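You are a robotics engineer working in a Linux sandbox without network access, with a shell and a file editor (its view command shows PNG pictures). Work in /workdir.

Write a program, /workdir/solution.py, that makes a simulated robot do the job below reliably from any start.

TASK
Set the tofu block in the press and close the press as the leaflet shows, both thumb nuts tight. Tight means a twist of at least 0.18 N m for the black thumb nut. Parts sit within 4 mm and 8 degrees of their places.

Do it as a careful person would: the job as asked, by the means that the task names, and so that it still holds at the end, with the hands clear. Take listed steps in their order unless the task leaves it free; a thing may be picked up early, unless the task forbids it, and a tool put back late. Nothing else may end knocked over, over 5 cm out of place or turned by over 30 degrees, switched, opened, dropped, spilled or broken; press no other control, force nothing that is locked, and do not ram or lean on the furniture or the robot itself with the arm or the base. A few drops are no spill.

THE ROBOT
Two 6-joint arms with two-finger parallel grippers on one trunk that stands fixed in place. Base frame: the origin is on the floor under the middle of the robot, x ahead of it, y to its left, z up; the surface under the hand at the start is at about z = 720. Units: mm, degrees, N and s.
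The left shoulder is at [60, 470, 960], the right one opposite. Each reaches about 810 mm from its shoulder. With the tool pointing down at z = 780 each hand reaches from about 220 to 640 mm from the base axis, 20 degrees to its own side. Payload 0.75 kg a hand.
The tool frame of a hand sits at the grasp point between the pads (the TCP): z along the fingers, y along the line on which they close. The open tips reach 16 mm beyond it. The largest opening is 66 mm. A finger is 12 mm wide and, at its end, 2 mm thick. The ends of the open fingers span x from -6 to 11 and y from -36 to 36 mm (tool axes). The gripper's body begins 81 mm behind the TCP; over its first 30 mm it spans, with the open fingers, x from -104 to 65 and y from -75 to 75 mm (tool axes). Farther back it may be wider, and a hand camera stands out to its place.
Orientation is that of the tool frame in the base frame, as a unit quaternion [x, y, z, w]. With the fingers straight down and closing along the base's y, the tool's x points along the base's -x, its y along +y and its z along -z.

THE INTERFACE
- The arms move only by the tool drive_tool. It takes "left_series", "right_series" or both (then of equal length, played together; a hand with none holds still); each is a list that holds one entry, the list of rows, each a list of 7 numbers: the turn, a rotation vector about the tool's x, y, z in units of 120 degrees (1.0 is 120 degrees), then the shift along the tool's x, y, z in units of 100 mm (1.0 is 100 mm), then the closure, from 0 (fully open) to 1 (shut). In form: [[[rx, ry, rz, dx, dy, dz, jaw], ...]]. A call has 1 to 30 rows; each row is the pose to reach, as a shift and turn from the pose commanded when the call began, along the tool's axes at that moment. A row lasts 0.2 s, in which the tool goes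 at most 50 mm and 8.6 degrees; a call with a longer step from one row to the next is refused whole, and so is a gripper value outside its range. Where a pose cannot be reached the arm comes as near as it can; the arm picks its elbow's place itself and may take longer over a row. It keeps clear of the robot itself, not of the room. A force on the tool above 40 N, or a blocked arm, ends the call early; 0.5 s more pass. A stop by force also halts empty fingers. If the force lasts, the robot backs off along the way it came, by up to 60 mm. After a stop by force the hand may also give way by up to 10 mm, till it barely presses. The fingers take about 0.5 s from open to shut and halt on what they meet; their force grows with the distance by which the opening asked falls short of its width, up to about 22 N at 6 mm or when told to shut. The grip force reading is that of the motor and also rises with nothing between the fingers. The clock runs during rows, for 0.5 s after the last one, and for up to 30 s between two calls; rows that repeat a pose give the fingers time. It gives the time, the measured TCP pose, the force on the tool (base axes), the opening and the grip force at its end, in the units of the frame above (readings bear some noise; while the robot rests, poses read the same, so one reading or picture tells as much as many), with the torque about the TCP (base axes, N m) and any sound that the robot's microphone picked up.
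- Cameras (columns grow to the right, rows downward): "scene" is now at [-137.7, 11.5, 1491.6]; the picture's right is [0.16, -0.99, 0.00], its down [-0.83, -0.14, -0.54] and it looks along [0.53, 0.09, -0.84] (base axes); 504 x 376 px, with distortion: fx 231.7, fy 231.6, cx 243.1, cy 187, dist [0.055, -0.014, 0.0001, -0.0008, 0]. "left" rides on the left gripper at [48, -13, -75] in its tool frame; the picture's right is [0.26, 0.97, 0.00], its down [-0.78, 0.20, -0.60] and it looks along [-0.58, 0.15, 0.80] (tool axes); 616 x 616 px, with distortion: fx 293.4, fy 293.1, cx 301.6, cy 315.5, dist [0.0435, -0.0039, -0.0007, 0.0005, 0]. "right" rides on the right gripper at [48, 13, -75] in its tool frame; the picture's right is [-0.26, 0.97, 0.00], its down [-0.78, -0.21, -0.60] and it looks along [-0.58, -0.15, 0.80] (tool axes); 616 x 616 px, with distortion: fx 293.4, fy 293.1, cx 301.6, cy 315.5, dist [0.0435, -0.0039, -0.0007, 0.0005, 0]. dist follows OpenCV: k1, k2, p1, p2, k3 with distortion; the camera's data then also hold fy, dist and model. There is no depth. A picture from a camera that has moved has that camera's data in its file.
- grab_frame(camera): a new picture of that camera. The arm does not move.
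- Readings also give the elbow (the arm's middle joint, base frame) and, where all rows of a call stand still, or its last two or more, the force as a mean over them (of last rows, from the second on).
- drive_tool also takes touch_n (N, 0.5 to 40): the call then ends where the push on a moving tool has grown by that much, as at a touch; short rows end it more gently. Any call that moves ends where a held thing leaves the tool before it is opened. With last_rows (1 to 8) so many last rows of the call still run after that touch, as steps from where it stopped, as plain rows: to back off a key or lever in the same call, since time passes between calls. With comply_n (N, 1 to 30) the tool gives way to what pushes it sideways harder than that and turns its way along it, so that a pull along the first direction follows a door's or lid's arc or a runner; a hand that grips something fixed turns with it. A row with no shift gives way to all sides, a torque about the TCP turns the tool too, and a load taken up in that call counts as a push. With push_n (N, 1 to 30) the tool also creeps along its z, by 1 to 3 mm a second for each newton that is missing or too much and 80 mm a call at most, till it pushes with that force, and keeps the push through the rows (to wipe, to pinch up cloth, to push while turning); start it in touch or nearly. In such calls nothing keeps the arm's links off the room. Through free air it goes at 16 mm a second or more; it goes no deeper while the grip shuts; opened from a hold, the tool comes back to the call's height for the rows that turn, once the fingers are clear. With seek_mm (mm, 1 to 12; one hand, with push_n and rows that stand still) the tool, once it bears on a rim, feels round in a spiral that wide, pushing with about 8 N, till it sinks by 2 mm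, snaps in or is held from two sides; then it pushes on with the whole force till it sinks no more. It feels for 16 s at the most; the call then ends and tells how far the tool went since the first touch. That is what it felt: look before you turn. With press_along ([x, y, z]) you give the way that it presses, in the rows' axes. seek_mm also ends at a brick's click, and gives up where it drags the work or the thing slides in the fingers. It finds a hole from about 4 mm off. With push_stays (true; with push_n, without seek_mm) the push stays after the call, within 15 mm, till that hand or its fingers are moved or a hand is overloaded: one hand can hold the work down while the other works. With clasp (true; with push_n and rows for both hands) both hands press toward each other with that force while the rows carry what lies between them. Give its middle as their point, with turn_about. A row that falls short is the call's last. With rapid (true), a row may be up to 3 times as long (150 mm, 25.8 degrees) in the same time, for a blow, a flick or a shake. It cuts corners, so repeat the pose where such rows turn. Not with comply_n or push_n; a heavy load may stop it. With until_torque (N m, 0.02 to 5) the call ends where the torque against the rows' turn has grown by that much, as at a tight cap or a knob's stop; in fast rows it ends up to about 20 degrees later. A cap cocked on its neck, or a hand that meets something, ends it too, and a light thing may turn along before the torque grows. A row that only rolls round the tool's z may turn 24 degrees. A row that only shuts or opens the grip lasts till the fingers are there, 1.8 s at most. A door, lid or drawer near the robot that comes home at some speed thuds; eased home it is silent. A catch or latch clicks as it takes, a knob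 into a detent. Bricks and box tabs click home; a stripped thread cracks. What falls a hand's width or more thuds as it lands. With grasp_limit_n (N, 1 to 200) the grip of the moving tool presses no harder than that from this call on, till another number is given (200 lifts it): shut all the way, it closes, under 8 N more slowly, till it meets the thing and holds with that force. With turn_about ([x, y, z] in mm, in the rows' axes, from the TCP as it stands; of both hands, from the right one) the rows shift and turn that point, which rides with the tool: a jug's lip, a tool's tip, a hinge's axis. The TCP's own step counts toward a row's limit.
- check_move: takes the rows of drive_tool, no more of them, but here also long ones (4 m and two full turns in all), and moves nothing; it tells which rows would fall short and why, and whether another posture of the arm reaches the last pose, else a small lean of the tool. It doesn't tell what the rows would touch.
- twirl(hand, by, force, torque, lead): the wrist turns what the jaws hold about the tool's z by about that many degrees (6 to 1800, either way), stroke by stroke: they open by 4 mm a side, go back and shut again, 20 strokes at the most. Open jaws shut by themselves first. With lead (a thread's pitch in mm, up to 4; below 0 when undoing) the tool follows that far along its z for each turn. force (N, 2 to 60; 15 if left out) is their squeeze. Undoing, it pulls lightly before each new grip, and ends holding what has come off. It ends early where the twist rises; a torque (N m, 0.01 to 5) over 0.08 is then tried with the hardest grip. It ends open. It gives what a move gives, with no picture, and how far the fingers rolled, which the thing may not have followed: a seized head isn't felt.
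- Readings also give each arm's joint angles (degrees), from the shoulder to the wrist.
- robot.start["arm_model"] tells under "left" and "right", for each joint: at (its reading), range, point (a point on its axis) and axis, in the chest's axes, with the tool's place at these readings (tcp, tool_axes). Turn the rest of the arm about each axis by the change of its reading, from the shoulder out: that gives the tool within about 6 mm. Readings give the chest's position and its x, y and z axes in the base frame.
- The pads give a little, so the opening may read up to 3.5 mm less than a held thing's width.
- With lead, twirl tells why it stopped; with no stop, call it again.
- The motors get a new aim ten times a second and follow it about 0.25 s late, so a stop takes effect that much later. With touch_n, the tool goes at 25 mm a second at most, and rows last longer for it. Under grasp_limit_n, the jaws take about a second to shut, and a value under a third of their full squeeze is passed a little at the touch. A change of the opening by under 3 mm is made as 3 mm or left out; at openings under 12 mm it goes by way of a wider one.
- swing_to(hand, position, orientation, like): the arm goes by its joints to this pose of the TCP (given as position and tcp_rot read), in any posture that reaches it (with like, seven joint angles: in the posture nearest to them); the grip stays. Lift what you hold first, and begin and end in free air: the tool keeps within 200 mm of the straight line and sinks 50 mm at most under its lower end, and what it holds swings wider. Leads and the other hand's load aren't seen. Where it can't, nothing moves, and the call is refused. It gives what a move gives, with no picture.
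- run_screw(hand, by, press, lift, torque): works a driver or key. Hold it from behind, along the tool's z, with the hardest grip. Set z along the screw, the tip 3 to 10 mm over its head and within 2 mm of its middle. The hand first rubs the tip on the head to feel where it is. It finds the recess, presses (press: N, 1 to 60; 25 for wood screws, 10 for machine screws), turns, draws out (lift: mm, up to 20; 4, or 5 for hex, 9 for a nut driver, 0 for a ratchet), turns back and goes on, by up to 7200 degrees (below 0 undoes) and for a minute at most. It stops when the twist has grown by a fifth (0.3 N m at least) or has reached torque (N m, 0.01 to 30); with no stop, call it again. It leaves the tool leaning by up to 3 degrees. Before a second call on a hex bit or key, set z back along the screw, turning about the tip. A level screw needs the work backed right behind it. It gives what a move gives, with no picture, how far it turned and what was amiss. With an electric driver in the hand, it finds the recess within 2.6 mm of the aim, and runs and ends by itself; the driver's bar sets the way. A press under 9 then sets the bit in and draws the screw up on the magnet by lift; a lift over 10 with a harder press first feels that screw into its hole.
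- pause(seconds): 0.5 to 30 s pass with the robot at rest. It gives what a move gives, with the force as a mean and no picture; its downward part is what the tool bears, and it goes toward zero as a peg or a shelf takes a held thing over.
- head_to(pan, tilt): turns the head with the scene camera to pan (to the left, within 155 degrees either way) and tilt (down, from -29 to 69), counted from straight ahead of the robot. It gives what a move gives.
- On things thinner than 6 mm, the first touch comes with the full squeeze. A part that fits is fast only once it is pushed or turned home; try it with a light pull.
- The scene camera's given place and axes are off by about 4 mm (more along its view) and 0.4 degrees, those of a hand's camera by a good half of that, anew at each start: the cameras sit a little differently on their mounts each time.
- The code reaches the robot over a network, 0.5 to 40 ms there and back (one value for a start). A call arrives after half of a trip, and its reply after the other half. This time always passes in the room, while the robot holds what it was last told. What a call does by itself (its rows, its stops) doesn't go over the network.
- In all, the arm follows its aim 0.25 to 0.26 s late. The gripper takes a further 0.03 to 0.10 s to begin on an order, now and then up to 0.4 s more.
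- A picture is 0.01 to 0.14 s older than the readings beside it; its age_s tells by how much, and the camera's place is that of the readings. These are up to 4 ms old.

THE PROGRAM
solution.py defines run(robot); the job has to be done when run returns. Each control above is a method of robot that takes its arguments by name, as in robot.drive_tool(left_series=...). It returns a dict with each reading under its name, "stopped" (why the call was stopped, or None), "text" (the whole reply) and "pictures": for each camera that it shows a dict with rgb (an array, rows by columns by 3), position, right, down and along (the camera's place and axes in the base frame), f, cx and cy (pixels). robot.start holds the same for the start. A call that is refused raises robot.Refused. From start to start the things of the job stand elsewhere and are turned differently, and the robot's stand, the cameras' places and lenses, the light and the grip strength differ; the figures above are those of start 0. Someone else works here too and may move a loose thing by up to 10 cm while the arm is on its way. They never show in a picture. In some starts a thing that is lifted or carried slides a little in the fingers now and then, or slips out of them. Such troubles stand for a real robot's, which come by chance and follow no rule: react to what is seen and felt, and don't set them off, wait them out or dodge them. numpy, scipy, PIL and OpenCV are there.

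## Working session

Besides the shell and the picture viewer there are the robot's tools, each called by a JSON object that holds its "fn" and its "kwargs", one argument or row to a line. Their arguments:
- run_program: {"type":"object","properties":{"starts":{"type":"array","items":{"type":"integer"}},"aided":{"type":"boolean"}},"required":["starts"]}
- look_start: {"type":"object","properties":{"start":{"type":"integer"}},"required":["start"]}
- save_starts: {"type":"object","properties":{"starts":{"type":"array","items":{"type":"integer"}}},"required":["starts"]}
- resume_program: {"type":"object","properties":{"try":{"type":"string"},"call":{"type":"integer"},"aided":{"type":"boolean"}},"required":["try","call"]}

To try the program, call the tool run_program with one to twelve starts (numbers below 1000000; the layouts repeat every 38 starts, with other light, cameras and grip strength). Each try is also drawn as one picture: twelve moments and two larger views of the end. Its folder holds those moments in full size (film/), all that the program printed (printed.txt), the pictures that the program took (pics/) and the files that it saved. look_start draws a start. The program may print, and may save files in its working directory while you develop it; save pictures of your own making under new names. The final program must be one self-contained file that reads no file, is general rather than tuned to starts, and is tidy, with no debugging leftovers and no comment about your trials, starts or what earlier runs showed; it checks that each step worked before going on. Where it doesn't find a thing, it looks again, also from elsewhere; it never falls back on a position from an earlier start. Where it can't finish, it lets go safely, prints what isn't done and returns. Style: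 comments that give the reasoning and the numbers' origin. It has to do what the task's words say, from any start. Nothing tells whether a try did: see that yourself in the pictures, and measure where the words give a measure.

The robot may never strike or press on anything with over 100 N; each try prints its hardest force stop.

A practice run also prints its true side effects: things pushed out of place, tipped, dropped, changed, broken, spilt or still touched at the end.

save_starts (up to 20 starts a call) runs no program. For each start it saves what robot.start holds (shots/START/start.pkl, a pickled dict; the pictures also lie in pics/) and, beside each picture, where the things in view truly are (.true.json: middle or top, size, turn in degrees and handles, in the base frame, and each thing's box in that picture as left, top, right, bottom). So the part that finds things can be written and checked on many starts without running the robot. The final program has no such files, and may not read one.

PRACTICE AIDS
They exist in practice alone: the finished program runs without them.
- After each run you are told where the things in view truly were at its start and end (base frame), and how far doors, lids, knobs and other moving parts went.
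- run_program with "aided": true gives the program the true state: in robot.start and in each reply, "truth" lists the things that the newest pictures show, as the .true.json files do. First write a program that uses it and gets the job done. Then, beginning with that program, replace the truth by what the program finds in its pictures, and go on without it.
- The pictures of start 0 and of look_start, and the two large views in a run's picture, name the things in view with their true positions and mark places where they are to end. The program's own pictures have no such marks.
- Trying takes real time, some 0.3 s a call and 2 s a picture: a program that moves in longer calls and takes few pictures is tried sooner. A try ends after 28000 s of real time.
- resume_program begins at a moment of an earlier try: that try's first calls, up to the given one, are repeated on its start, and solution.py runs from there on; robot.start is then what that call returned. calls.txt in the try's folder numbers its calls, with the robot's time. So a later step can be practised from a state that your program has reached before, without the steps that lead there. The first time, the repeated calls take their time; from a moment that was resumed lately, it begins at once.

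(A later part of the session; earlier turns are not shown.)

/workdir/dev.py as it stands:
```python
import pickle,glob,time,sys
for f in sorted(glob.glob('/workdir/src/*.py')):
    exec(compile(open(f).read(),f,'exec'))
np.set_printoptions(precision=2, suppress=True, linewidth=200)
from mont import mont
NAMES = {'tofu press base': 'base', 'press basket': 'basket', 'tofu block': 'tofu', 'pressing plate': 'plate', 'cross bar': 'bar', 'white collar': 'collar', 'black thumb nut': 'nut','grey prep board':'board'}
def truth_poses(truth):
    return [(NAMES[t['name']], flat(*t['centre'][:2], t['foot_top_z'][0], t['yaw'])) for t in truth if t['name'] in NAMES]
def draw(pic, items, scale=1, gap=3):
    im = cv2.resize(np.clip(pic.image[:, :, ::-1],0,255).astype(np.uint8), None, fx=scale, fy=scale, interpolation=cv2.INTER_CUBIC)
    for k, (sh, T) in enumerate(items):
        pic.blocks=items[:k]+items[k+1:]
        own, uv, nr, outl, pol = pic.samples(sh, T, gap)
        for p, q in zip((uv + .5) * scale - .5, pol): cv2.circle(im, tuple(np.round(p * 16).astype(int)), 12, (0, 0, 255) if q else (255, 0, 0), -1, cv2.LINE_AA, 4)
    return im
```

{"fn": "run_program", "kwargs": {
  "starts": [63,65,66,67,68,69,70,72,73,74,75],
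  "aided": true
}}

```text
start 63: the program ran to its end; ended at 1174 s after 701 calls; force stops 0; side effects: none; picture: runs/038_start63/film.png
truly, at the start (base frame, mm): press basket middle [479.0, 245.0, 752.0], turned 30.0 degrees; tofu block middle [282.0, 270.0, 747.0], turned 145.0 degrees; pressing plate middle [322.0, 139.0, 743.0], turned 170.0 degrees; cross bar middle [437.0, -205.0, 745.0], turned -90.0 degrees; white collar middle [407.0, 156.0, 734.0], turned -122.0 degrees; white collar middle [255.0, -186.0, 734.0], turned 22.0 degrees; black thumb nut middle [263.0, -83.0, 740.0], turned -20.0 degrees; black thumb nut middle [397.0, -40.0, 740.0], turned 90.0 degrees; grey prep board middle [407.0, 20.0, 729.0], turned -90.0 degrees; tofu press base middle [487.0, 20.0, 782.0], turned -90.0 degrees; red pusher middle [342.0, 590.0, 763.0], turned -90.0 degrees; cone strainer middle [497.0, 690.0, 756.0], turned -90.0 degrees; black wiper cage middle [362.0, 700.0, 750.0], turned -90.0 degrees; tofu press leaflet middle [712.0, 104.0, 853.0], turned -84.0 degrees
truly, at the end (base frame, mm): press basket middle [443.0, 31.0, 760.0], turned 75.0 degrees; tofu block middle [442.0, 31.0, 759.0], turned 75.0 degrees; pressing plate middle [442.0, 31.0, 791.0], turned 75.0 degrees; cross bar middle [443.0, 33.0, 811.0], turned 74.0 degrees; white collar middle [463.0, 105.0, 822.0], turned 40.0 degrees; black thumb nut middle [463.0, 106.0, 838.0], turned -71.0 degrees; black thumb nut middle [423.0, -41.0, 838.0], turned 33.0 degrees; black sign middle [268.0, -565.0, 762.0], turned -90.0 degrees; red pusher middle [342.0, 590.0, 763.0], turned -90.0 degrees; sign foot middle [267.0, -565.0, 731.0], turned -90.0 degrees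; toothpick cup middle [267.0, -670.0, 755.0], turned 90.0 degrees; green napkin middle [471.0, -605.0, 738.0], its own corners [[543.0, -727.0, 721.0], [516.0, -637.0, 721.0], [410.0, -557.0, 722.0], [541.0, -621.0, 721.0]], 21% lying open; black wiper cage middle [362.0, 700.0, 750.0], turned -90.0 degrees; cone strainer middle [497.0, 690.0, 756.0], turned -90.0 degrees
calls 701 pics 147 sim 1174 real 2747 cpu 258 {'swing_to': 8, 'head_to': 1, 'grab_frame': 293, 'drive_tool': 1993}

start 65: the program ran to its end; ended at 876 s after 522 calls; force stops 0; side effects: none; picture: runs/038_start65/film.png
truly, at the start (base frame, mm): press basket middle [601.0, 203.0, 752.0], turned -40.0 degrees; tofu block middle [392.0, 285.0, 747.0], turned 123.0 degrees; pressing plate middle [418.0, -16.0, 743.0], turned 152.0 degrees; cross bar middle [537.0, -205.0, 745.0], turned -90.0 degrees; white collar middle [346.0, 71.0, 734.0], turned 21.0 degrees; white collar middle [600.0, -247.0, 734.0], turned -100.0 degrees; black thumb nut middle [358.0, -189.0, 740.0], turned 0.0 degrees; black thumb nut middle [472.0, -367.0, 731.0], turned -109.0 degrees; grey prep board middle [507.0, 20.0, 729.0], turned -90.0 degrees; tofu press base middle [587.0, 20.0, 782.0], turned -90.0 degrees
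truly, at the end (base frame, mm): press basket middle [445.0, 27.0, 760.0], turned -91.0 degrees; tofu block middle [446.0, 28.0, 759.0], turned 89.0 degrees; pressing plate middle [444.0, 26.0, 791.0], turned -91.0 degrees; cross bar middle [444.0, 27.0, 811.0], turned -91.0 degrees; white collar middle [446.0, 103.0, 822.0], turned -12.0 degrees; white collar middle [442.0, -48.0, 822.0], turned -39.0 degrees; black thumb nut middle [447.0, 103.0, 838.0], turned -156.0 degrees; black thumb nut middle [444.0, -49.0, 839.0], turned 32.0 degrees; black sign middle [368.0, -565.0, 762.0], turned -90.0 degrees; sign foot middle [367.0, -565.0, 731.0], turned -90.0 degrees; red pusher middle [442.0, 590.0, 763.0], turned -90.0 degrees; toothpick cup middle [367.0, -670.0, 755.0], turned 90.0 degrees; black wiper cage middle [462.0, 700.0, 750.0], turned -90.0 degrees; green napkin middle [571.0, -605.0, 738.0], its own corners [[643.0, -727.0, 721.0], [616.0, -637.0, 721.0], [510.0, -557.0, 722.0], [641.0, -621.0, 721.0]], 21% lying open
calls 522 pics 134 sim 876 real 2219 cpu 205 {'swing_to': 5, 'head_to': 1, 'grab_frame': 263, 'drive_tool': 1552}

start 66: the program ran to its end; ended at 994 s after 575 calls; force stops 0; side effects: none; picture: runs/038_start66/film.png
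truly, at the start (base frame, mm): press basket middle [537.0, 293.0, 752.0], turned -8.0 degrees; tofu block middle [360.0, 290.0, 747.0], turned -113.0 degrees; pressing plate middle [341.0, 91.0, 743.0], turned 50.0 degrees; cross bar middle [487.0, -205.0, 745.0], turned -90.0 degrees; white collar middle [421.0, -41.0, 734.0], turned 54.0 degrees; white collar middle [345.0, -186.0, 734.0], turned -39.0 degrees; black thumb nut middle [294.0, -168.0, 740.0], turned 78.0 degrees; black thumb nut middle [337.0, -250.0, 740.0], turned 9.0 degrees; grey prep board middle [457.0, 20.0, 729.0], turned -90.0 degrees; tofu press base middle [537.0, 20.0, 782.0], turned -90.0 degrees; tofu press leaflet middle [746.0, -66.0, 853.0], turned -93.0 degrees
truly, at the end (base frame, mm): press basket middle [441.0, 38.0, 760.0], turned -89.0 degrees; tofu block middle [442.0, 38.0, 759.0], turned 91.0 degrees; pressing plate middle [441.0, 37.0, 791.0], turned -90.0 degrees; cross bar middle [440.0, 38.0, 811.0], turned 90.0 degrees; white collar middle [440.0, 113.0, 822.0], turned 173.0 degrees; white collar middle [440.0, -39.0, 822.0], turned -52.0 degrees; black thumb nut middle [440.0, 113.0, 838.0], turned 89.0 degrees; black thumb nut middle [442.0, -39.0, 839.0], turned 140.0 degrees; black sign middle [318.0, -565.0, 762.0], turned -90.0 degrees; sign foot middle [317.0, -565.0, 731.0], turned -90.0 degrees; red pusher middle [392.0, 590.0, 763.0], turned -90.0 degrees; toothpick cup middle [317.0, -670.0, 755.0], turned 90.0 degrees; black wiper cage middle [412.0, 700.0, 750.0], turned -90.0 degrees; green napkin middle [521.0, -605.0, 738.0], its own corners [[593.0, -727.0, 721.0], [566.0, -637.0, 721.0], [460.0, -557.0, 722.0], [591.0, -621.0, 721.0]], 21%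 lying open; cone strainer middle [547.0, 690.0, 756.0], turned -90.0 degrees
calls 575 pics 152 sim 994 real 2453 cpu 240 {'swing_to': 5, 'head_to': 1, 'grab_frame': 306, 'drive_tool': 1704}

start 67: the program ran to its end; ended at 924 s after 527 calls; force stops 0; side effects: none; picture: runs/038_start67/film.png
truly, at the start (base frame, mm): press basket middle [398.0, 235.0, 752.0], turned 140.0 degrees; tofu block middle [291.0, 227.0, 747.0], turned 93.0 degrees; pressing plate middle [359.0, 71.0, 743.0], turned 42.0 degrees; cross bar middle [437.0, -205.0, 745.0], turned -90.0 degrees; white collar middle [386.0, -143.0, 734.0], turned -154.0 degrees; white collar middle [511.0, -157.0, 734.0], turned -157.0 degrees; black thumb nut middle [266.0, -17.0, 740.0], turned -42.0 degrees; black thumb nut middle [517.0, -247.0, 740.0], turned 90.0 degrees; tofu press base middle [487.0, 20.0, 782.0], turned -90.0 degrees; grey prep board middle [407.0, 20.0, 729.0], turned -90.0 degrees; red pusher middle [342.0, 590.0, 763.0], turned -90.0 degrees
truly, at the end (base frame, mm): press basket middle [439.0, 23.0, 760.0], turned 88.0 degrees; tofu block middle [437.0, 23.0, 759.0], turned 88.0 degrees; pressing plate middle [439.0, 23.0, 791.0], turned -92.0 degrees; cross bar middle [438.0, 23.0, 811.0], turned 87.0 degrees; white collar middle [441.0, 99.0, 822.0], turned -68.0 degrees; white collar middle [435.0, -52.0, 822.0], turned -143.0 degrees; black thumb nut middle [442.0, 99.0, 838.0], turned 139.0 degrees; black thumb nut middle [435.0, -53.0, 839.0], turned 159.0 degrees; black sign middle [268.0, -565.0, 762.0], turned -90.0 degrees; red pusher middle [342.0, 590.0, 763.0], turned -90.0 degrees; sign foot middle [267.0, -565.0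, 731.0], turned -90.0 degrees; toothpick cup middle [267.0, -670.0, 755.0], turned 90.0 degrees; green napkin middle [471.0, -605.0, 738.0], its own corners [[543.0, -727.0, 721.0], [516.0, -637.0, 721.0], [410.0, -557.0, 722.0], [541.0, -621.0, 721.0]], 21% lying open; black wiper cage middle [362.0, 700.0, 750.0], turned -90.0 degrees; cone strainer middle [497.0, 690.0, 756.0], turned -90.0 degrees
calls 527 pics 128 sim 924 real 2282 cpu 215 {'swing_to': 7, 'head_to': 1, 'grab_frame': 258, 'drive_tool': 1610}

start 68: the program ran to its end; ended at 990 s after 588 calls; force stops 0; side effects: none; picture: runs/038_start68/film.png
truly, at the start (base frame, mm): press basket middle [542.0, 208.0, 752.0], turned 11.0 degrees; tofu block middle [404.0, 242.0, 747.0], turned 35.0 degrees; pressing plate middle [393.0, 69.0, 743.0], turned -2.0 degrees; cross bar middle [537.0, -205.0, 745.0], turned -90.0 degrees; white collar middle [353.0, -222.0, 734.0], turned -16.0 degrees; white collar middle [535.0, -417.0, 725.0], turned 159.0 degrees; black thumb nut middle [367.0, 6.0, 740.0], turned 168.0 degrees; black thumb nut middle [446.0, -117.0, 740.0], turned -141.0 degrees; grey prep board middle [507.0, 20.0, 729.0], turned -90.0 degrees; tofu press base middle [587.0, 20.0, 782.0], turned -90.0 degrees
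truly, at the end (base frame, mm): press basket middle [445.0, 29.0, 760.0], turned 86.0 degrees; tofu block middle [445.0, 28.0, 759.0], turned 85.0 degrees; pressing plate middle [445.0, 28.0, 791.0], turned -94.0 degrees; cross bar middle [444.0, 30.0, 811.0], turned -95.0 degrees; white collar middle [449.0, 105.0, 821.0], turned -45.0 degrees; black thumb nut middle [438.0, -46.0, 839.0], turned 63.0 degrees; black thumb nut middle [450.0, 106.0, 838.0], turned 129.0 degrees; black sign middle [368.0, -565.0, 762.0], turned -90.0 degrees; sign foot middle [367.0, -565.0, 731.0], turned -90.0 degrees; red pusher middle [442.0, 590.0, 763.0], turned -90.0 degrees; toothpick cup middle [367.0, -670.0, 755.0], turned 90.0 degrees; black wiper cage middle [462.0, 700.0, 750.0], turned -90.0 degrees; green napkin middle [571.0, -605.0, 738.0], its own corners [[644.0, -727.0, 721.0], [616.0, -637.0, 721.0], [510.0, -557.0, 722.0], [641.0, -621.0, 721.0]], 21% lying open
calls 588 pics 157 sim 990 real 2370 cpu 230 {'swing_to': 4, 'head_to': 1, 'grab_frame': 312, 'drive_tool': 1630}

start 69: the program ran to its end; ended at 887 s after 503 calls; force stops 0; side effects: none; picture: runs/038_start69/film.png
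truly, at the start (base frame, mm): press basket middle [472.0, 212.0, 752.0], turned -49.0 degrees; tofu block middle [328.0, 269.0, 747.0], turned 83.0 degrees; pressing plate middle [338.0, 127.0, 743.0], turned 93.0 degrees; cross bar middle [437.0, -205.0, 745.0], turned -90.0 degrees; white collar middle [332.0, -202.0, 734.0], turned 59.0 degrees; white collar middle [379.0, -197.0, 734.0], turned -140.0 degrees; black thumb nut middle [257.0, 68.0, 740.0], turned -84.0 degrees; black thumb nut middle [253.0, -75.0, 740.0], turned -166.0 degrees; grey prep board middle [407.0, 20.0, 729.0], turned -90.0 degrees; tofu press base middle [487.0, 20.0, 782.0], turned -90.0 degrees; tofu press leaflet middle [732.0, 96.0, 853.0], turned -82.0 degrees
truly, at the end (base frame, mm): press basket middle [435.0, 36.0, 760.0], turned -90.0 degrees; tofu block middle [436.0, 34.0, 759.0], turned -90.0 degrees; pressing plate middle [435.0, 35.0, 791.0], turned 90.0 degrees; cross bar middle [435.0, 35.0, 811.0], turned 89.0 degrees; white collar middle [435.0, -39.0, 822.0], turned 50.0 degrees; white collar middle [436.0, 112.0, 822.0], turned -25.0 degrees; black thumb nut middle [435.0, 113.0, 839.0], turned -83.0 degrees; black thumb nut middle [434.0, -39.0, 838.0], turned 124.0 degrees; black sign middle [268.0, -565.0, 762.0], turned -90.0 degrees; red pusher middle [342.0, 590.0, 763.0], turned -90.0 degrees; sign foot middle [267.0, -565.0, 731.0], turned -90.0 degrees; toothpick cup middle [267.0, -670.0, 755.0], turned 90.0 degrees; green napkin middle [471.0, -605.0, 738.0], its own corners [[543.0, -727.0, 721.0], [516.0, -637.0, 721.0], [410.0, -557.0, 722.0], [541.0, -621.0, 721.0]], 21% lying open; black wiper cage middle [362.0, 700.0, 750.0], turned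 -90.0 degrees; cone strainer middle [497.0, 690.0, 756.0], turned -90.0 degrees
calls 503 pics 125 sim 887 real 2281 cpu 215 {'swing_to': 4, 'head_to': 1, 'grab_frame': 258, 'drive_tool': 1591}

start 70: the program ran to its end; ended at 898 s after 512 calls; force stops 0; side effects: none; picture: runs/038_start70/film.png
truly, at the start (base frame, mm): press basket middle [463.0, 265.0, 752.0], turned -139.0 degrees; tofu block middle [311.0, 323.0, 747.0], turned 91.0 degrees; pressing plate middle [366.0, 140.0, 743.0], turned -179.0 degrees; cross bar middle [437.0, -205.0, 745.0], turned -90.0 degrees; white collar middle [371.0, -155.0, 734.0], turned 80.0 degrees; white collar middle [499.0, -263.0, 734.0], turned 104.0 degrees; black thumb nut middle [255.0, 36.0, 740.0], turned -68.0 degrees; black thumb nut middle [505.0, -213.0, 740.0], turned -74.0 degrees; grey prep board middle [407.0, 20.0, 729.0], turned -90.0 degrees; tofu press base middle [487.0, 20.0, 782.0], turned -90.0 degrees; tofu press leaflet middle [732.0, 73.0, 853.0], turned -102.0 degrees
truly, at the end (base frame, mm): press basket middle [440.0, 30.0, 760.0], turned -92.0 degrees; tofu block middle [440.0, 29.0, 759.0], turned -92.0 degrees; pressing plate middle [440.0, 29.0, 791.0], turned -92.0 degrees; cross bar middle [439.0, 28.0, 811.0], turned 88.0 degrees; white collar middle [442.0, 105.0, 822.0], turned -128.0 degrees; white collar middle [436.0, -46.0, 822.0], turned -40.0 degrees; black thumb nut middle [443.0, 105.0, 838.0], turned 84.0 degrees; black thumb nut middle [437.0, -47.0, 839.0], turned -40.0 degrees; black sign middle [268.0, -565.0, 762.0], turned -90.0 degrees; red pusher middle [342.0, 590.0, 763.0], turned -90.0 degrees; sign foot middle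 [267.0, -565.0, 731.0], turned -90.0 degrees; toothpick cup middle [267.0, -670.0, 755.0], turned 90.0 degrees; green napkin middle [471.0, -605.0, 738.0], its own corners [[543.0, -727.0, 721.0], [516.0, -637.0, 721.0], [410.0, -557.0, 722.0], [541.0, -621.0, 721.0]], 21% lying open; black wiper cage middle [362.0, 700.0, 750.0], turned -90.0 degrees; cone strainer middle [497.0, 690.0, 756.0], turned -90.0 degrees
calls 512 pics 124 sim 898 real 2160 cpu 200 {'swing_to': 4, 'head_to': 1, 'grab_frame': 247, 'drive_tool': 1532}

start 72: the program ran to its end; ended at 939 s after 548 calls; force stops 0; side effects: none; picture: runs/038_start72/film.png
truly, at the start (base frame, mm): press basket middle [522.0, 318.0, 752.0], turned 66.0 degrees; tofu block middle [382.0, 252.0, 747.0], turned -134.0 degrees; pressing plate middle [396.0, 138.0, 743.0], turned 4.0 degrees; cross bar middle [537.0, -205.0, 745.0], turned -90.0 degrees; white collar middle [352.0, -308.0, 734.0], turned 20.0 degrees; white collar middle [386.0, -234.0, 734.0], turned 14.0 degrees; black thumb nut middle [417.0, -386.0, 731.0], turned -69.0 degrees; black thumb nut middle [433.0, -86.0, 740.0], turned -172.0 degrees; grey prep board middle [507.0, 20.0, 729.0], turned -90.0 degrees; tofu press base middle [587.0, 20.0, 782.0], turned -90.0 degrees
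truly, at the end (base frame, mm): press basket middle [400.0, 51.0, 760.0], turned -92.0 degrees; tofu block middle [400.0, 51.0, 759.0], turned 88.0 degrees; pressing plate middle [401.0, 50.0, 791.0], turned 88.0 degrees; cross bar middle [399.0, 52.0, 811.0], turned -92.0 degrees; white collar middle [396.0, -24.0, 822.0], turned 35.0 degrees; white collar middle [401.0, 127.0, 821.0], turned -113.0 degrees; black thumb nut middle [397.0, -25.0, 839.0], turned 157.0 degrees; black thumb nut middle [401.0, 127.0, 838.0], turned 60.0 degrees; black sign middle [368.0, -565.0, 762.0], turned -90.0 degrees; sign foot middle [367.0, -565.0, 731.0], turned -90.0 degrees; red pusher middle [442.0, 590.0, 763.0], turned -90.0 degrees; toothpick cup middle [367.0, -670.0, 755.0], turned 90.0 degrees; black wiper cage middle [462.0, 700.0, 750.0], turned -90.0 degrees; green napkin middle [571.0, -605.0, 738.0], its own corners [[643.0, -727.0, 721.0], [616.0, -637.0, 721.0], [510.0, -557.0, 722.0], [641.0, -621.0, 721.0]], 21% lying open
calls 548 pics 137 sim 939 real 2278 cpu 212 {'swing_to': 8, 'head_to': 1, 'grab_frame': 280, 'drive_tool': 1593}

start 73: the program ran to its end; ended at 1018 s after 564 calls; force stops 0; side effects: none; picture: runs/038_start73/film.png
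truly, at the start (base frame, mm): press basket middle [383.0, 104.0, 752.0], turned 90.0 degrees; tofu block middle [344.0, 269.0, 747.0], turned -93.0 degrees; pressing plate middle [301.0, 70.0, 743.0], turned -90.0 degrees; cross bar middle [437.0, -205.0, 745.0], turned -90.0 degrees; white collar middle [376.0, 4.0, 734.0], turned 130.0 degrees; white collar middle [259.0, -61.0, 734.0], turned 113.0 degrees; black thumb nut middle [341.0, -95.0, 740.0], turned 30.0 degrees; black thumb nut middle [347.0, -236.0, 740.0], turned 143.0 degrees; grey prep board middle [407.0, 20.0, 729.0], turned -90.0 degrees; tofu press base middle [487.0, 20.0, 782.0], turned -90.0 degrees
truly, at the end (base frame, mm): press basket middle [438.0, 26.0, 760.0], turned 90.0 degrees; tofu block middle [438.0, 25.0, 759.0], turned 90.0 degrees; pressing plate middle [438.0, 26.0, 791.0], turned -90.0 degrees; cross bar middle [437.0, 26.0, 811.0], turned 89.0 degrees; white collar middle [437.0, 102.0, 821.0], turned 88.0 degrees; white collar middle [436.0, -49.0, 822.0], turned 99.0 degrees; black thumb nut middle [437.0, 103.0, 838.0], turned -162.0 degrees; black thumb nut middle [437.0, -49.0, 839.0], turned -62.0 degrees; black sign middle [268.0, -565.0, 762.0], turned -90.0 degrees; red pusher middle [342.0, 590.0, 763.0], turned -90.0 degrees; sign foot middle [267.0, -565.0, 731.0], turned -90.0 degrees; toothpick cup middle [267.0, -670.0, 755.0], turned 90.0 degrees; green napkin middle [471.0, -605.0, 738.0], its own corners [[543.0, -727.0, 721.0], [516.0, -637.0, 721.0], [410.0, -557.0, 722.0], [541.0, -621.0, 721.0]], 21% lying open; black wiper cage middle [362.0, 700.0, 750.0], turned -90.0 degrees; cone strainer middle [497.0, 690.0, 756.0], turned -90.0 degrees
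calls 564 pics 145 sim 1018 real 2402 cpu 279 {'swing_to': 6, 'head_to': 1, 'grab_frame': 305, 'drive_tool': 1614}

start 74: the program ran to its end; ended at 902 s after 543 calls; force stops 0; side effects: none; picture: runs/038_start74/film.png
truly, at the start (base frame, mm): press basket middle [605.0, 194.0, 752.0], turned 45.0 degrees; tofu block middle [380.0, 211.0, 747.0], turned 159.0 degrees; pressing plate middle [441.0, 8.0, 743.0], turned 119.0 degrees; cross bar middle [537.0, -255.0, 745.0], turned -90.0 degrees; white collar middle [471.0, 151.0, 734.0], turned -33.0 degrees; white collar middle [483.0, 102.0, 734.0], turned -142.0 degrees; black thumb nut middle [449.0, -300.0, 740.0], turned -60.0 degrees; black thumb nut middle [357.0, -155.0, 740.0], turned -135.0 degrees; grey prep board middle [507.0, -30.0, 729.0], turned -90.0 degrees; tofu press base middle [587.0, -30.0, 782.0], turned -90.0 degrees; red pusher middle [442.0, 540.0, 763.0], turned -90.0 degrees
truly, at the end (base frame, mm): press basket middle [414.0, 21.0, 760.0], turned 88.0 degrees; tofu block middle [414.0, 22.0, 759.0], turned 88.0 degrees; pressing plate middle [415.0, 21.0, 791.0], turned 88.0 degrees; cross bar middle [414.0, 21.0, 811.0], turned 88.0 degrees; white collar middle [416.0, 96.0, 822.0], turned 174.0 degrees; black thumb nut middle [411.0, -55.0, 839.0], turned 81.0 degrees; black thumb nut middle [417.0, 97.0, 838.0], turned 93.0 degrees; red pusher middle [442.0, 540.0, 763.0], turned -90.0 degrees; black sign middle [368.0, -615.0, 762.0], turned -90.0 degrees; sign foot middle [367.0, -615.0, 731.0], turned -90.0 degrees; black wiper cage middle [462.0, 650.0, 750.0], turned -90.0 degrees; toothpick cup middle [367.0, -720.0, 755.0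], turned 90.0 degrees; cone strainer middle [597.0, 640.0, 756.0], turned -90.0 degrees; green napkin middle [571.0, -655.0, 738.0], its own corners [[643.0, -777.0, 721.0], [616.0, -687.0, 721.0], [510.0, -607.0, 722.0], [641.0, -671.0, 721.0]], 21% lying open; brown auger middle [447.0, 772.0, 762.0], turned -90.0 degrees
calls 543 pics 140 sim 902 real 2168 cpu 198 {'swing_to': 4, 'head_to': 1, 'grab_frame': 271, 'drive_tool': 1504}

start 75: the program ran to its end; ended at 886 s after 532 calls; force stops 0; side effects: none; picture: runs/038_start75/film.png
truly, at the start (base frame, mm): press basket middle [475.0, 312.0, 752.0], turned 0.0 degrees; tofu block middle [296.0, 315.0, 747.0], turned 92.0 degrees; pressing plate middle [282.0, 92.0, 743.0], turned -78.0 degrees; cross bar middle [387.0, -155.0, 745.0], turned -90.0 degrees; white collar middle [327.0, -86.0, 734.0], turned 102.0 degrees; white collar middle [466.0, 207.0, 734.0], turned -162.0 degrees; black thumb nut middle [228.0, -31.0, 740.0], turned 87.0 degrees; black thumb nut middle [478.0, -74.0, 740.0], turned 33.0 degrees; grey prep board middle [357.0, 70.0, 729.0], turned -90.0 degrees; tofu press base middle [437.0, 70.0, 782.0], turned -90.0 degrees; tofu press leaflet middle [683.0, 116.0, 853.0], turned -84.0 degrees
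truly, at the end (base frame, mm): press basket middle [416.0, 56.0, 760.0], turned 90.0 degrees; tofu block middle [417.0, 56.0, 759.0], turned 89.0 degrees; pressing plate middle [415.0, 56.0, 791.0], turned 89.0 degrees; cross bar middle [416.0, 56.0, 811.0], turned -91.0 degrees; white collar middle [413.0, -19.0, 822.0], turned 95.0 degrees; white collar middle [416.0, 132.0, 821.0], turned 104.0 degrees; black thumb nut middle [417.0, 132.0, 838.0], turned -126.0 degrees; black thumb nut middle [415.0, -20.0, 839.0], turned 35.0 degrees; black sign middle [218.0, -515.0, 762.0], turned -90.0 degrees; sign foot middle [217.0, -515.0, 731.0], turned -90.0 degrees; green napkin middle [421.0, -555.0, 738.0], its own corners [[494.0, -677.0, 721.0], [466.0, -587.0, 721.0], [360.0, -507.0, 722.0], [491.0, -571.0, 721.0]], 21% lying open; red pusher middle [292.0, 640.0, 763.0], turned -90.0 degrees; toothpick cup middle [217.0, -620.0, 755.0], turned 90.0 degrees; black wiper cage middle [312.0, 750.0, 750.0], turned -90.0 degrees; cone strainer middle [447.0, 740.0, 756.0], turned -90.0 degrees
calls 532 pics 131 sim 886 real 2194 cpu 198 {'swing_to': 4, 'head_to': 1, 'grab_frame': 255, 'drive_tool': 1549}
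```

```bash
cd /workdir && grep -n "SETBACK\|STOPPED\|sound" runs/038*/out.txt | cut -c1-230; for d in runs/038*; do tail -n1 $d/out.txt; done
```

```text
runs/038_start63/out.txt:405:== SETBACK a nut does not get tight
runs/038_start63/out.txt:432:== SETBACK the nut is not where it was
runs/038_start67/out.txt:57:== SETBACK the tofu is not as it was
runs/038_start72/out.txt:21:   [44] drive_tool STOPPED: stopped in row 4 (left hand): the held thing left the tool; the commanded pose is now the measured one
runs/038_start72/out.txt:22:== SETBACK the left arm was stopped in row 4 (left hand): the held thing left the tool; the commanded pose is now the measured one
runs/038_start73/out.txt:16:== SETBACK the basket is not as it was
The press is closed and both nuts are tight.
The press is closed and both nuts are tight.
The press is closed and both nuts are tight.
The press is closed and both nuts are tight.
The press is closed and both nuts are tight.
The press is closed and both nuts are tight.
The press is closed and both nuts are tight.
The press is closed and both nuts are tight.
The press is closed and both nuts are tight.
The press is closed and both nuts are tight.
The press is closed and both nuts are tight.
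```

View /workdir/runs/038_start72/film.png

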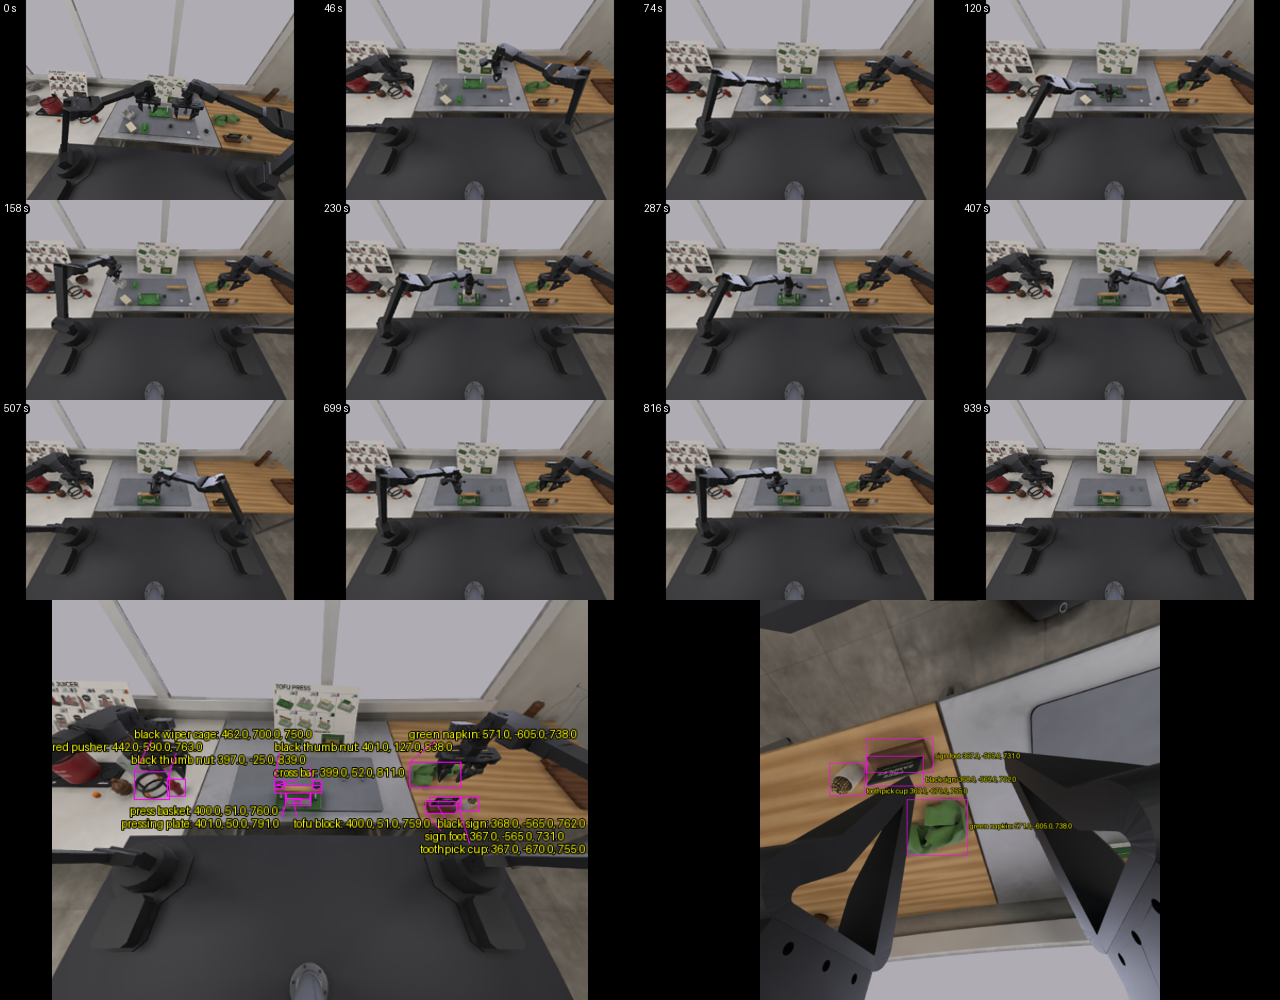

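```bash
cd /workdir && grep -n "== screw" runs/038_start63/out.txt; sed -n '/== screw/,$p' runs/038_start63/out.txt | grep -v "^  pic" | cut -c1-150
```

```text
186:== screw -1 97.7 False right
213:== screw 1 98.5 True left
289:== screw -1 inf True right
407:== screw -1 inf True right
== screw -1 97.7 False right
   nut [-75.8  -0.  104.1   0.1  -0.4 101.5] [437.5  26.5  90.4]
   sink [0.96 1.03] 1.0
   off [-0.5  0.8  1. ] 30.5
   nut [-75.9  -0.2 102.8   0.1  -0.5 161.1] [437.3  26.1  90.3]
   sink [ 0.22 -0.1 ] 0.8
   off [-0.3 -0.1 -0.1] 30.5
   nut [ -76.    -0.2  101.6    0.1    0.3 -139.1] [437.3  26.2  90.3]
   off [-0.   0.4 -0.6] 30.5
   nut [-76.2  -0.3 100.6   0.2   0.3 -78.9] [436.8  26.2  90.2]
   sink [2.29 1.24] 1.7
   sink [ 0.49 -0.01] 1.2
   off [-0.2  0.5 -0. ] 30.5
   nut [-76.2  -0.3  99.5   0.3   0.1 -18.5] [436.9  26.3  90.2]
   off [-0.  -0.3 -0.6] 30.5
   nut [-76.1  -0.3  98.5   0.3  -0.   41. ] [436.8  26.2  90. ]
   sink [ 0.53 -1.41] 0.3
   off [ 0.1 -0.5 -1.4] 30.5
   nut [-75.9  -0.1  97.8   0.2  -0.4 164.4] [436.8  25.2  89.9]
-- call 365 t 660.3
== screw 1 98.5 True left
   nut [  75.9   -0.   104.6    0.2   -0.3 -114.4] [436.4  25.4  90. ]
   sink [0.69 0.22] 0.6
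   off [-0.3  0.6  0.2] 30.5
   nut [ 75.7   0.2 103.3   0.1  -0.4 -54.3] [436.6  25.6  90.3]
   sink [0.91 0.12] 0.3
   off [-0.9 -0.5  0.1] 30.5
   nut [ 75.6   0.2 102.1  -0.1  -0.3   4.7] [436.7  25.5  90.2]
   sink [0.56 0.52] 2.2
   off [-0.   0.5  0.5] 30.5
   nut [ 75.6   0.2 101.   -0.3  -0.3  65.5] [436.8  25.7  90.2]
   off [-0.6  0.3 -0.2] 30.5
   nut [ 75.7   0.2  99.8  -0.4  -0.1 125.3] [437.   25.2  90.1]
   sink [ 0.47 -1.24] 2.0
   off [ 0.3  0.3 -1.2] 30.2
   nut [  75.8    0.1   99.1    0.4   -0.1 -174.3] [436.7  25.1  90. ]
   off [-0.2  0.7 -0.5] 30.5
   twist 4 0.06 0.57 8.4 30.5
   twist 12 0.05 0.87 9.5 30.5
   twist 12 0.05 0.69 8.8 30.5
   twist 12 0.03 0.38 7.7 30.5
   twist 12 0.06 0.06 8.4 30.5
   twist 12 0.02 0.35 5.5 30.5
   twist 12 0.03 0.17 6.2 30.5
   twist 12 0.05 0.49 14.2 30.5
   twist 12 0.08 0.42 10.4 30.5
   twist 12 0.04 0.5 10.4 30.5
   twist 12 0.04 0.36 9.8 30.5
   nut [  75.8    0.1   98.1    0.2   -0.2 -113.1] [437.3  25.   89.8]
   sink [0.7  0.46] 1.4
   off [-0.8  0.   0.4] 30.5
   twist 4 0.06 0.81 13.4 30.5
   twist 12 0.06 0.62 12.2 30.5
   twist 12 -0.01 0.53 10.1 30.5
   twist 12 0.02 0.71 13.8 30.5
   twist 12 0.06 0.54 13.7 30.5
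   twist 12 0.06 0.7 11.6 30.5
   twist 12 0.05 0.7 9.4 30.5
   twist 12 0.02 0.52 11.9 30.5
   twist 12 0.06 0.6 10.6 30.5
   twist 12 0.05 0.84 10.5 30.5
   twist 12 0.06 0.63 10.8 30.5
   twist 12 0.09 0.54 11.8 30.5
   twist 12 0.02 0.33 14.2 30.5
   twist 12 0.06 0.68 9.0 30.5
   twist 12 0.08 0.64 7.7 30.5
   twist 12 0.05 0.13 5.9 30.5
   twist 12 0.02 0.3 10.9 30.5
   twist 12 0.07 0.45 5.7 30.5
   twist 12 0.05 -0.04 8.5 30.5
   twist 12 0.07 0.32 5.9 30.5
   twist 12 0.03 0.4 7.9 30.5
   twist 12 0.06 0.29 4.6 30.5
   twist 12 0.05 0.49 4.3 30.5
   twist 12 0.11 0.61 4.2 30.5
   twist 12 0.05 0.52 5.3 30.5
   nut [ 75.6   0.1  97.    0.1  -0.3 -43.8] [437.6  24.8  89.8]
   sink [1.05 0.9 ] 0.2
   off [0.5 0.9 0.9] 30.5
   twist 4 0.1 0.68 7.0 30.5
   twist 12 0.12 0.85 10.9 30.5
   twist 12 0.22 0.97 8.5 30.2
   twist 6 0.3 1.18 6.8 30.2
   twist 6 0.33 1.55 5.3 30.2
   twist 6 0.36 1.69 13.1 30.2
   nut [ 75.6   0.   96.8   0.2  -0.2 -86.9] [435.6  24.6  88.1]
-- call 480 t 851.7
== screw -1 inf True right
   nut [-75.7   0.2  98.4  -0.   -0.6 164.8] [437.6  24.9  89.2]
   sink [2.07 1.11] 0.3
   sink [ 0.31 -0.17] 1.8
   off [-0.4  0.1 -0.2] 30.5
   twist 4 0.09 0.5 15.0 30.5
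   twist 12 0.13 0.56 13.7 30.5
   twist 6 0.12 0.78 7.7 30.5
   twist 12 0.11 0.67 7.2 30.5
   twist 12 0.22 1.08 5.2 30.5
   twist 6 0.17 0.88 11.3 30.5
   twist 6 0.14 0.89 9.6 30.5
   twist 6 0.17 0.87 9.3 30.5
   twist 6 0.16 0.93 6.7 30.5
   twist 6 0.15 1.06 4.4 30.5
   twist 6 0.2 1.08 7.2 30.5
   twist 6 0.24 1.1 7.8 30.5
   twist 6 0.25 1.23 7.9 30.5
   nut [-76.5   0.1 101.4  -0.2  -0.2  72. ] [441.5  26.9  88.5]
   off [ 0.5 -0.2  0.2] 30.5
   twist 4 0.25 1.19 9.8 30.5
   twist 6 0.26 1.53 5.5 30.5
   twist 6 0.28 1.35 7.4 30.5
   twist 6 0.3 1.66 11.2 30.5
   twist 6 0.31 1.52 10.9 30.5
   twist 6 0.36 1.74 9.9 30.5
   twist 6 0.34 1.88 6.5 30.5
   nut [-76.5   0.3 101.3  -0.3  -0.1  33.2] [441.3  27.3  88.3]
   sink [0.82 0.09] 1.0
   off [0.4 0.6 0.1] 30.2
   twist 4 0.36 1.47 10.9 30.2
   twist 6 0.35 1.68 14.8 30.2
   twist 6 0.4 2.01 4.3 30.2
   twist 6 0.44 1.76 14.8 30.2
   twist 6 0.4 1.95 9.7 30.5
   twist 6 0.49 2.14 4.6 30.5
   twist 6 0.55 2.45 5.6 30.5
   nut [-76.6   0.5 101.6  -0.4  -0.1  -4.1] [442.2  27.5  88. ]
   off [-0.2  0.2 -0.3] 30.5
   twist 4 0.51 2.16 8.1 30.5
   twist 6 0.54 2.5 5.3 30.5
   twist 6 0.52 2.45 6.9 30.5
   twist 6 0.6 2.91 9.3 30.5
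   twist 6 0.64 2.67 11.1 30.5
   twist 6 0.65 2.67 10.8 30.5
   twist 6 0.72 2.68 8.8 30.5
   nut [-76.7   0.4 101.7  -0.5  -0.2 -41. ] [442.2  27.8  88. ]
   off [0.7 0.2 1.4] 30.2
   twist 4 0.58 2.57 7.2 30.2
   twist 6 0.69 2.99 10.7 30.5
   twist 6 0.73 3.1 14.2 30.5
   twist 6 0.77 3.41 9.7 30.5
   twist 6 0.72 3.25 6.3 30.5
   twist 6 0.79 3.64 8.0 30.5
   twist 6 0.88 3.73 10.1 30.5
   nut [-76.7   0.4 101.8  -0.4  -0.3 -73.9] [447.6  28.2  84.1]
   sink [1.27 0.38] 1.4
   sink [0.7  0.64] 1.5
   off [0.5 0.5 0.6] 30.5
   twist 4 0.67 3.11 14.0 30.5
   twist 6 0.82 3.8 8.0 30.5
   twist 6 0.87 3.78 9.7 30.5
   twist 6 0.7 3.1 13.6 31.9
   nut [-76.7   0.4 101.9  -0.5  -0.4 -85.2] [446.8  29.2  82.5]
   sink [1.32 0.3 ] 1.8
   sink [0.33 0.11] 1.1
   off [-0.1 -0.4  0.1] 30.5
   twist 4 0.77 3.11 12.3 30.5
   twist 6 0.7 3.0 5.3 31.6
   nut [-76.6   0.5 102.   -0.5  -0.5 -86.5] [446.7  28.9  82.5]
   sink [0.95 1.32] 1.5
   off [-0.1  0.8  1.3] 30.5
   twist 4 0.72 3.09 14.8 30.5
   twist 6 0.71 3.39 10.7 31.4
   twist 6 0.68 2.77 13.4 32.5
   nut [-76.6   0.4 102.   -0.6  -0.5 -87.9] [446.6  29.   82.2]
   sink [1.46 0.43] 0.9
   sink [ 0.19 -1.44] 1.6
   off [ 0.2 -0.3 -1.4] 30.2
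   twist 4 0.67 2.86 8.7 30.2
   twist 6 0.72 2.7 12.0 31.4
   nut [-76.7   0.5 102.1  -0.7  -0.5 -88.8] [446.7  29.1  80.8]
   sink [ 1.11 -0.14] 2.3
   sink [ 1.75 -0.27] 1.5
   sink [ 1.18 -4.12] 0.0
   off [ 0.7  1.5 -0.3] 30.2
   twist 4 0.59 2.89 7.8 30.2
   twist 6 0.73 3.29 12.7 31.4
   nut [-76.6   0.5 101.9  -0.7  -0.5 -89.8] [446.5  28.9  80.4]
   sink [ 1.65 -2.08] -1.0
   sink [1.63 0.81] 0.7
   sink [ 1.25 -1.24] 1.3
   off [1.4 0.9 0.8] 30.5
   twist 4 0.69 2.99 11.4 30.5
   twist 6 0.7 3.29 5.8 31.4
   twist 6 0.69 2.77 6.4 32.2
   nut [-76.7   0.5 102.1  -0.8  -0.5 -91.3] [446.5  28.9  80.4]
   sink [ 0.24 -0.6 ] 1.3
   off [ 0.3  0.  -0.6] 30.5
   twist 4 0.71 3.14 10.1 30.5
   twist 6 0.71 3.49 10.5 31.4
   twist 6 0.7 3.2 13.9 32.5
   nut [-76.7   0.5 102.2  -0.9  -0.6 -92.7] [445.9  29.5  80.1]
== SETBACK a nut does not get tight
-- call 652 t 1096.8
== screw -1 inf True right
   nut [-76.7   0.5 103.   -1.   -0.5 -92.5] [446.1  29.9  80.5]
   sink [0.23 0.56] 1.4
   off [ 0.4 -0.   0.6] 30.5
   twist 4 0.7 2.71 9.2 30.5
   twist 6 0.68 3.01 6.8 31.4
   twist 6 0.72 3.28 5.0 32.2
   nut [-76.5   0.1 103.1  -0.4  -0.2 -93.1] [435.3  33.9  80. ]
   sink [ 0.46 -0.37] 1.7
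   off [ 0.3  0.3 -0.4] 30.2
   twist 4 0.45 1.99 6.3 30.0
   twist 6 0.92 3.96 8.3 30.5
   twist 6 0.81 3.49 5.4 30.5
   twist 6 0.93 4.0 7.9 31.4
   nut [ -76.3   -0.8  102.5   -0.4    0.2 -101.8] [436.5  33.8  75.3]
   sink [0.27 0.38] 1.0
   off [0.4 0.1 0.4] 30.5
   twist 4 0.78 3.37 14.6 30.5
   twist 6 0.72 3.1 11.6 31.6
== SETBACK the nut is not where it was
-- call 696 t 1161.4
== search base
-- call 699 t 1168.1
The press is closed and both nuts are tight.
```

```bash
cd /workdir && sed -n '283,345p' runs/038_start63/out.txt | grep "^  pic\|nut \[" | cut -c1-200; cat show.py; grep "^  pic" runs/038_start63/out.txt | tail -22 | cut -c1-150
```

```text
  pic126 [479] l z848 base0.98 boar0.68! bar0.91 plat0.98 bask0.98 nut0.89 coll1.00
   nut [ 75.6   0.   96.8   0.2  -0.2 -86.9] [435.6  24.6  88.1]
  pic127 [484] r z891 base0.97 boar0.98 bar0.95 plat0.95 bask0.94 nut0.88
   nut [-75.7   0.2  98.4  -0.   -0.6 164.8] [437.6  24.9  89.2]
  pic128 [506] r z851 base0.95 boar0.07! bar0.65 plat0.94 bask0.99 nut0.83
   nut [-76.5   0.1 101.4  -0.2  -0.2  72. ] [441.5  26.9  88.5]
  pic129 [520] r z855 base0.94 boar0.07! bar0.74 plat0.91 bask0.97 nut0.86
   nut [-76.5   0.3 101.3  -0.3  -0.1  33.2] [441.3  27.3  88.3]
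  pic130 [535] r z852 base0.94 boar0.07! bar0.82 bask0.93 nut0.89
   nut [-76.6   0.5 101.6  -0.4  -0.1  -4.1] [442.2  27.5  88. ]
  pic131 [549] r z853 base0.96 boar0.98! bar0.78 bask0.90 nut0.83
   nut [-76.7   0.4 101.7  -0.5  -0.2 -41. ] [442.2  27.8  88. ]
"""show.py RUN cols scale idx [overlay=1] [crop]"""
from dev import *
log=pickle.load(open(sorted(glob.glob('runs/'+sys.argv[1]+'*/log.pkl'))[0],'rb'))
shapes={k:v[0]() for k,v in KINDS.items()}
ims=[]; sc=float(sys.argv[3]); ov=int(sys.argv[5]) if len(sys.argv)>5 else 1
for i in eval(sys.argv[4]):
    l=log[i]; d=dict(l['pic'],rgb=cv2.imdecode(l['pic']['rgb'],1)); pic=Picture(d)
    im=cv2.resize(np.clip(pic.image[:, :, ::-1],0,255).astype(np.uint8), None, fx=sc, fy=sc, interpolation=cv2.INTER_CUBIC if sc>1 else cv2.INTER_AREA)
    items=[(shapes[k],T) for k,T in l['poses'] if k!='board']+[(fingers_shape(l['opening']),l['tool'])]
    for k,(sh,T) in enumerate((items+[(shapes[k],T) for k,T in l['poses'] if k=='board'])*ov):
        pic.blocks=items[:k]+items[k+1:]
        own,uv,nr,outl,pol=pic.samples(sh,T,5/sc**.5)
        for p,q in zip((uv+.5)*sc-.5,pol): cv2.circle(im,tuple(np.round(p*16).astype(int)),10,(0,0,255) if q else (255,0,0),-1,cv2.LINE_AA,4)
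    im=cv2.rotate(im,cv2.ROTATE_180)
    if len(sys.argv)>6: x0,y0,x1,y1=[int(sc*int(a)) for a in sys.argv[6].split(',')]; im=im[y0:y1,x0:x1].copy()
    cv2.putText(im,str(i),(5,25),0,0.9,(0,255,255),2); ims.append(im)
mont(ims,'v/a.png',int(sys.argv[2]),1)
  pic125 [465] l z848 base0.98 boar0.91 bar0.77 plat0.98 bask0.99 nut0.86
  pic126 [479] l z848 base0.98 boar0.68! bar0.91 plat0.98 bask0.98 nut0.89 coll1.00
  pic127 [484] r z891 base0.97 boar0.98 bar0.95 plat0.95 bask0.94 nut0.88
  pic128 [506] r z851 base0.95 boar0.07! bar0.65 plat0.94 bask0.99 nut0.83
  pic129 [520] r z855 base0.94 boar0.07! bar0.74 plat0.91 bask0.97 nut0.86
  pic130 [535] r z852 base0.94 boar0.07! bar0.82 bask0.93 nut0.89
  pic131 [549] r z853 base0.96 boar0.98! bar0.78 bask0.90 nut0.83
  pic132 [563] r z855 base0.92 boar0.07! bar0.88 bask0.95 nut0.88
  pic133 [576] r z853 base0.95 boar0.07! bar0.86 bask0.96 nut0.86
  pic134 [587] r z852 base0.94 boar0.08! bar0.87 bask0.95 nut0.88
  pic135 [598] r z853 base0.94 boar0.08! bar0.81 bask0.96 nut0.86
  pic136 [609] r z851 base0.93 boar0.07! bar0.86 bask0.95 nut0.84
  pic137 [621] r z849 base0.92 boar0.07! bar0.79 bask0.96 nut0.87 nut0.84
  pic138 [634] r z851 base0.88 boar0.08! bar0.79 bask0.95 nut0.86
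  pic139 [645] r z852 base0.87 boar0.07! bar0.83 bask0.96 nut0.85
  pic140 [655] r z895 base0.94 boar0.08! bar0.83 plat0.86 bask0.95 nut0.77
  pic141 [666] r z852 base0.84 boar0.95 bar0.78! bask0.18! nut0.99 nut0.84! coll0.61!
  pic142 [667] r z855 base0.92 boar0.61! bar0.82 bask0.90 nut0.85
  pic143 [679] r z851 base0.69 boar0.87 bar0.81 bask0.90 nut0.82 nut0.87 coll0.88
  pic144 [689] r z854 base0.54! boar0.95 bar0.90 bask0.94 nut0.81 nut0.84
  pic145 [690] r z855 base0.54! boar0.95 bar0.88 bask0.99 nut0.87 nut0.83
  pic146 [699] l z914 base0.95 boar0.96 bar0.75 plat0.91 bask0.73 nut0.91 nut0.65
```

```bash
cd /workdir && export OMP_NUM_THREADS=1 OPENBLAS_NUM_THREADS=1 && python3 show.py 038_start63 2 1.2 "[126,127,128,129]" 1
```

```text
(no output)
```

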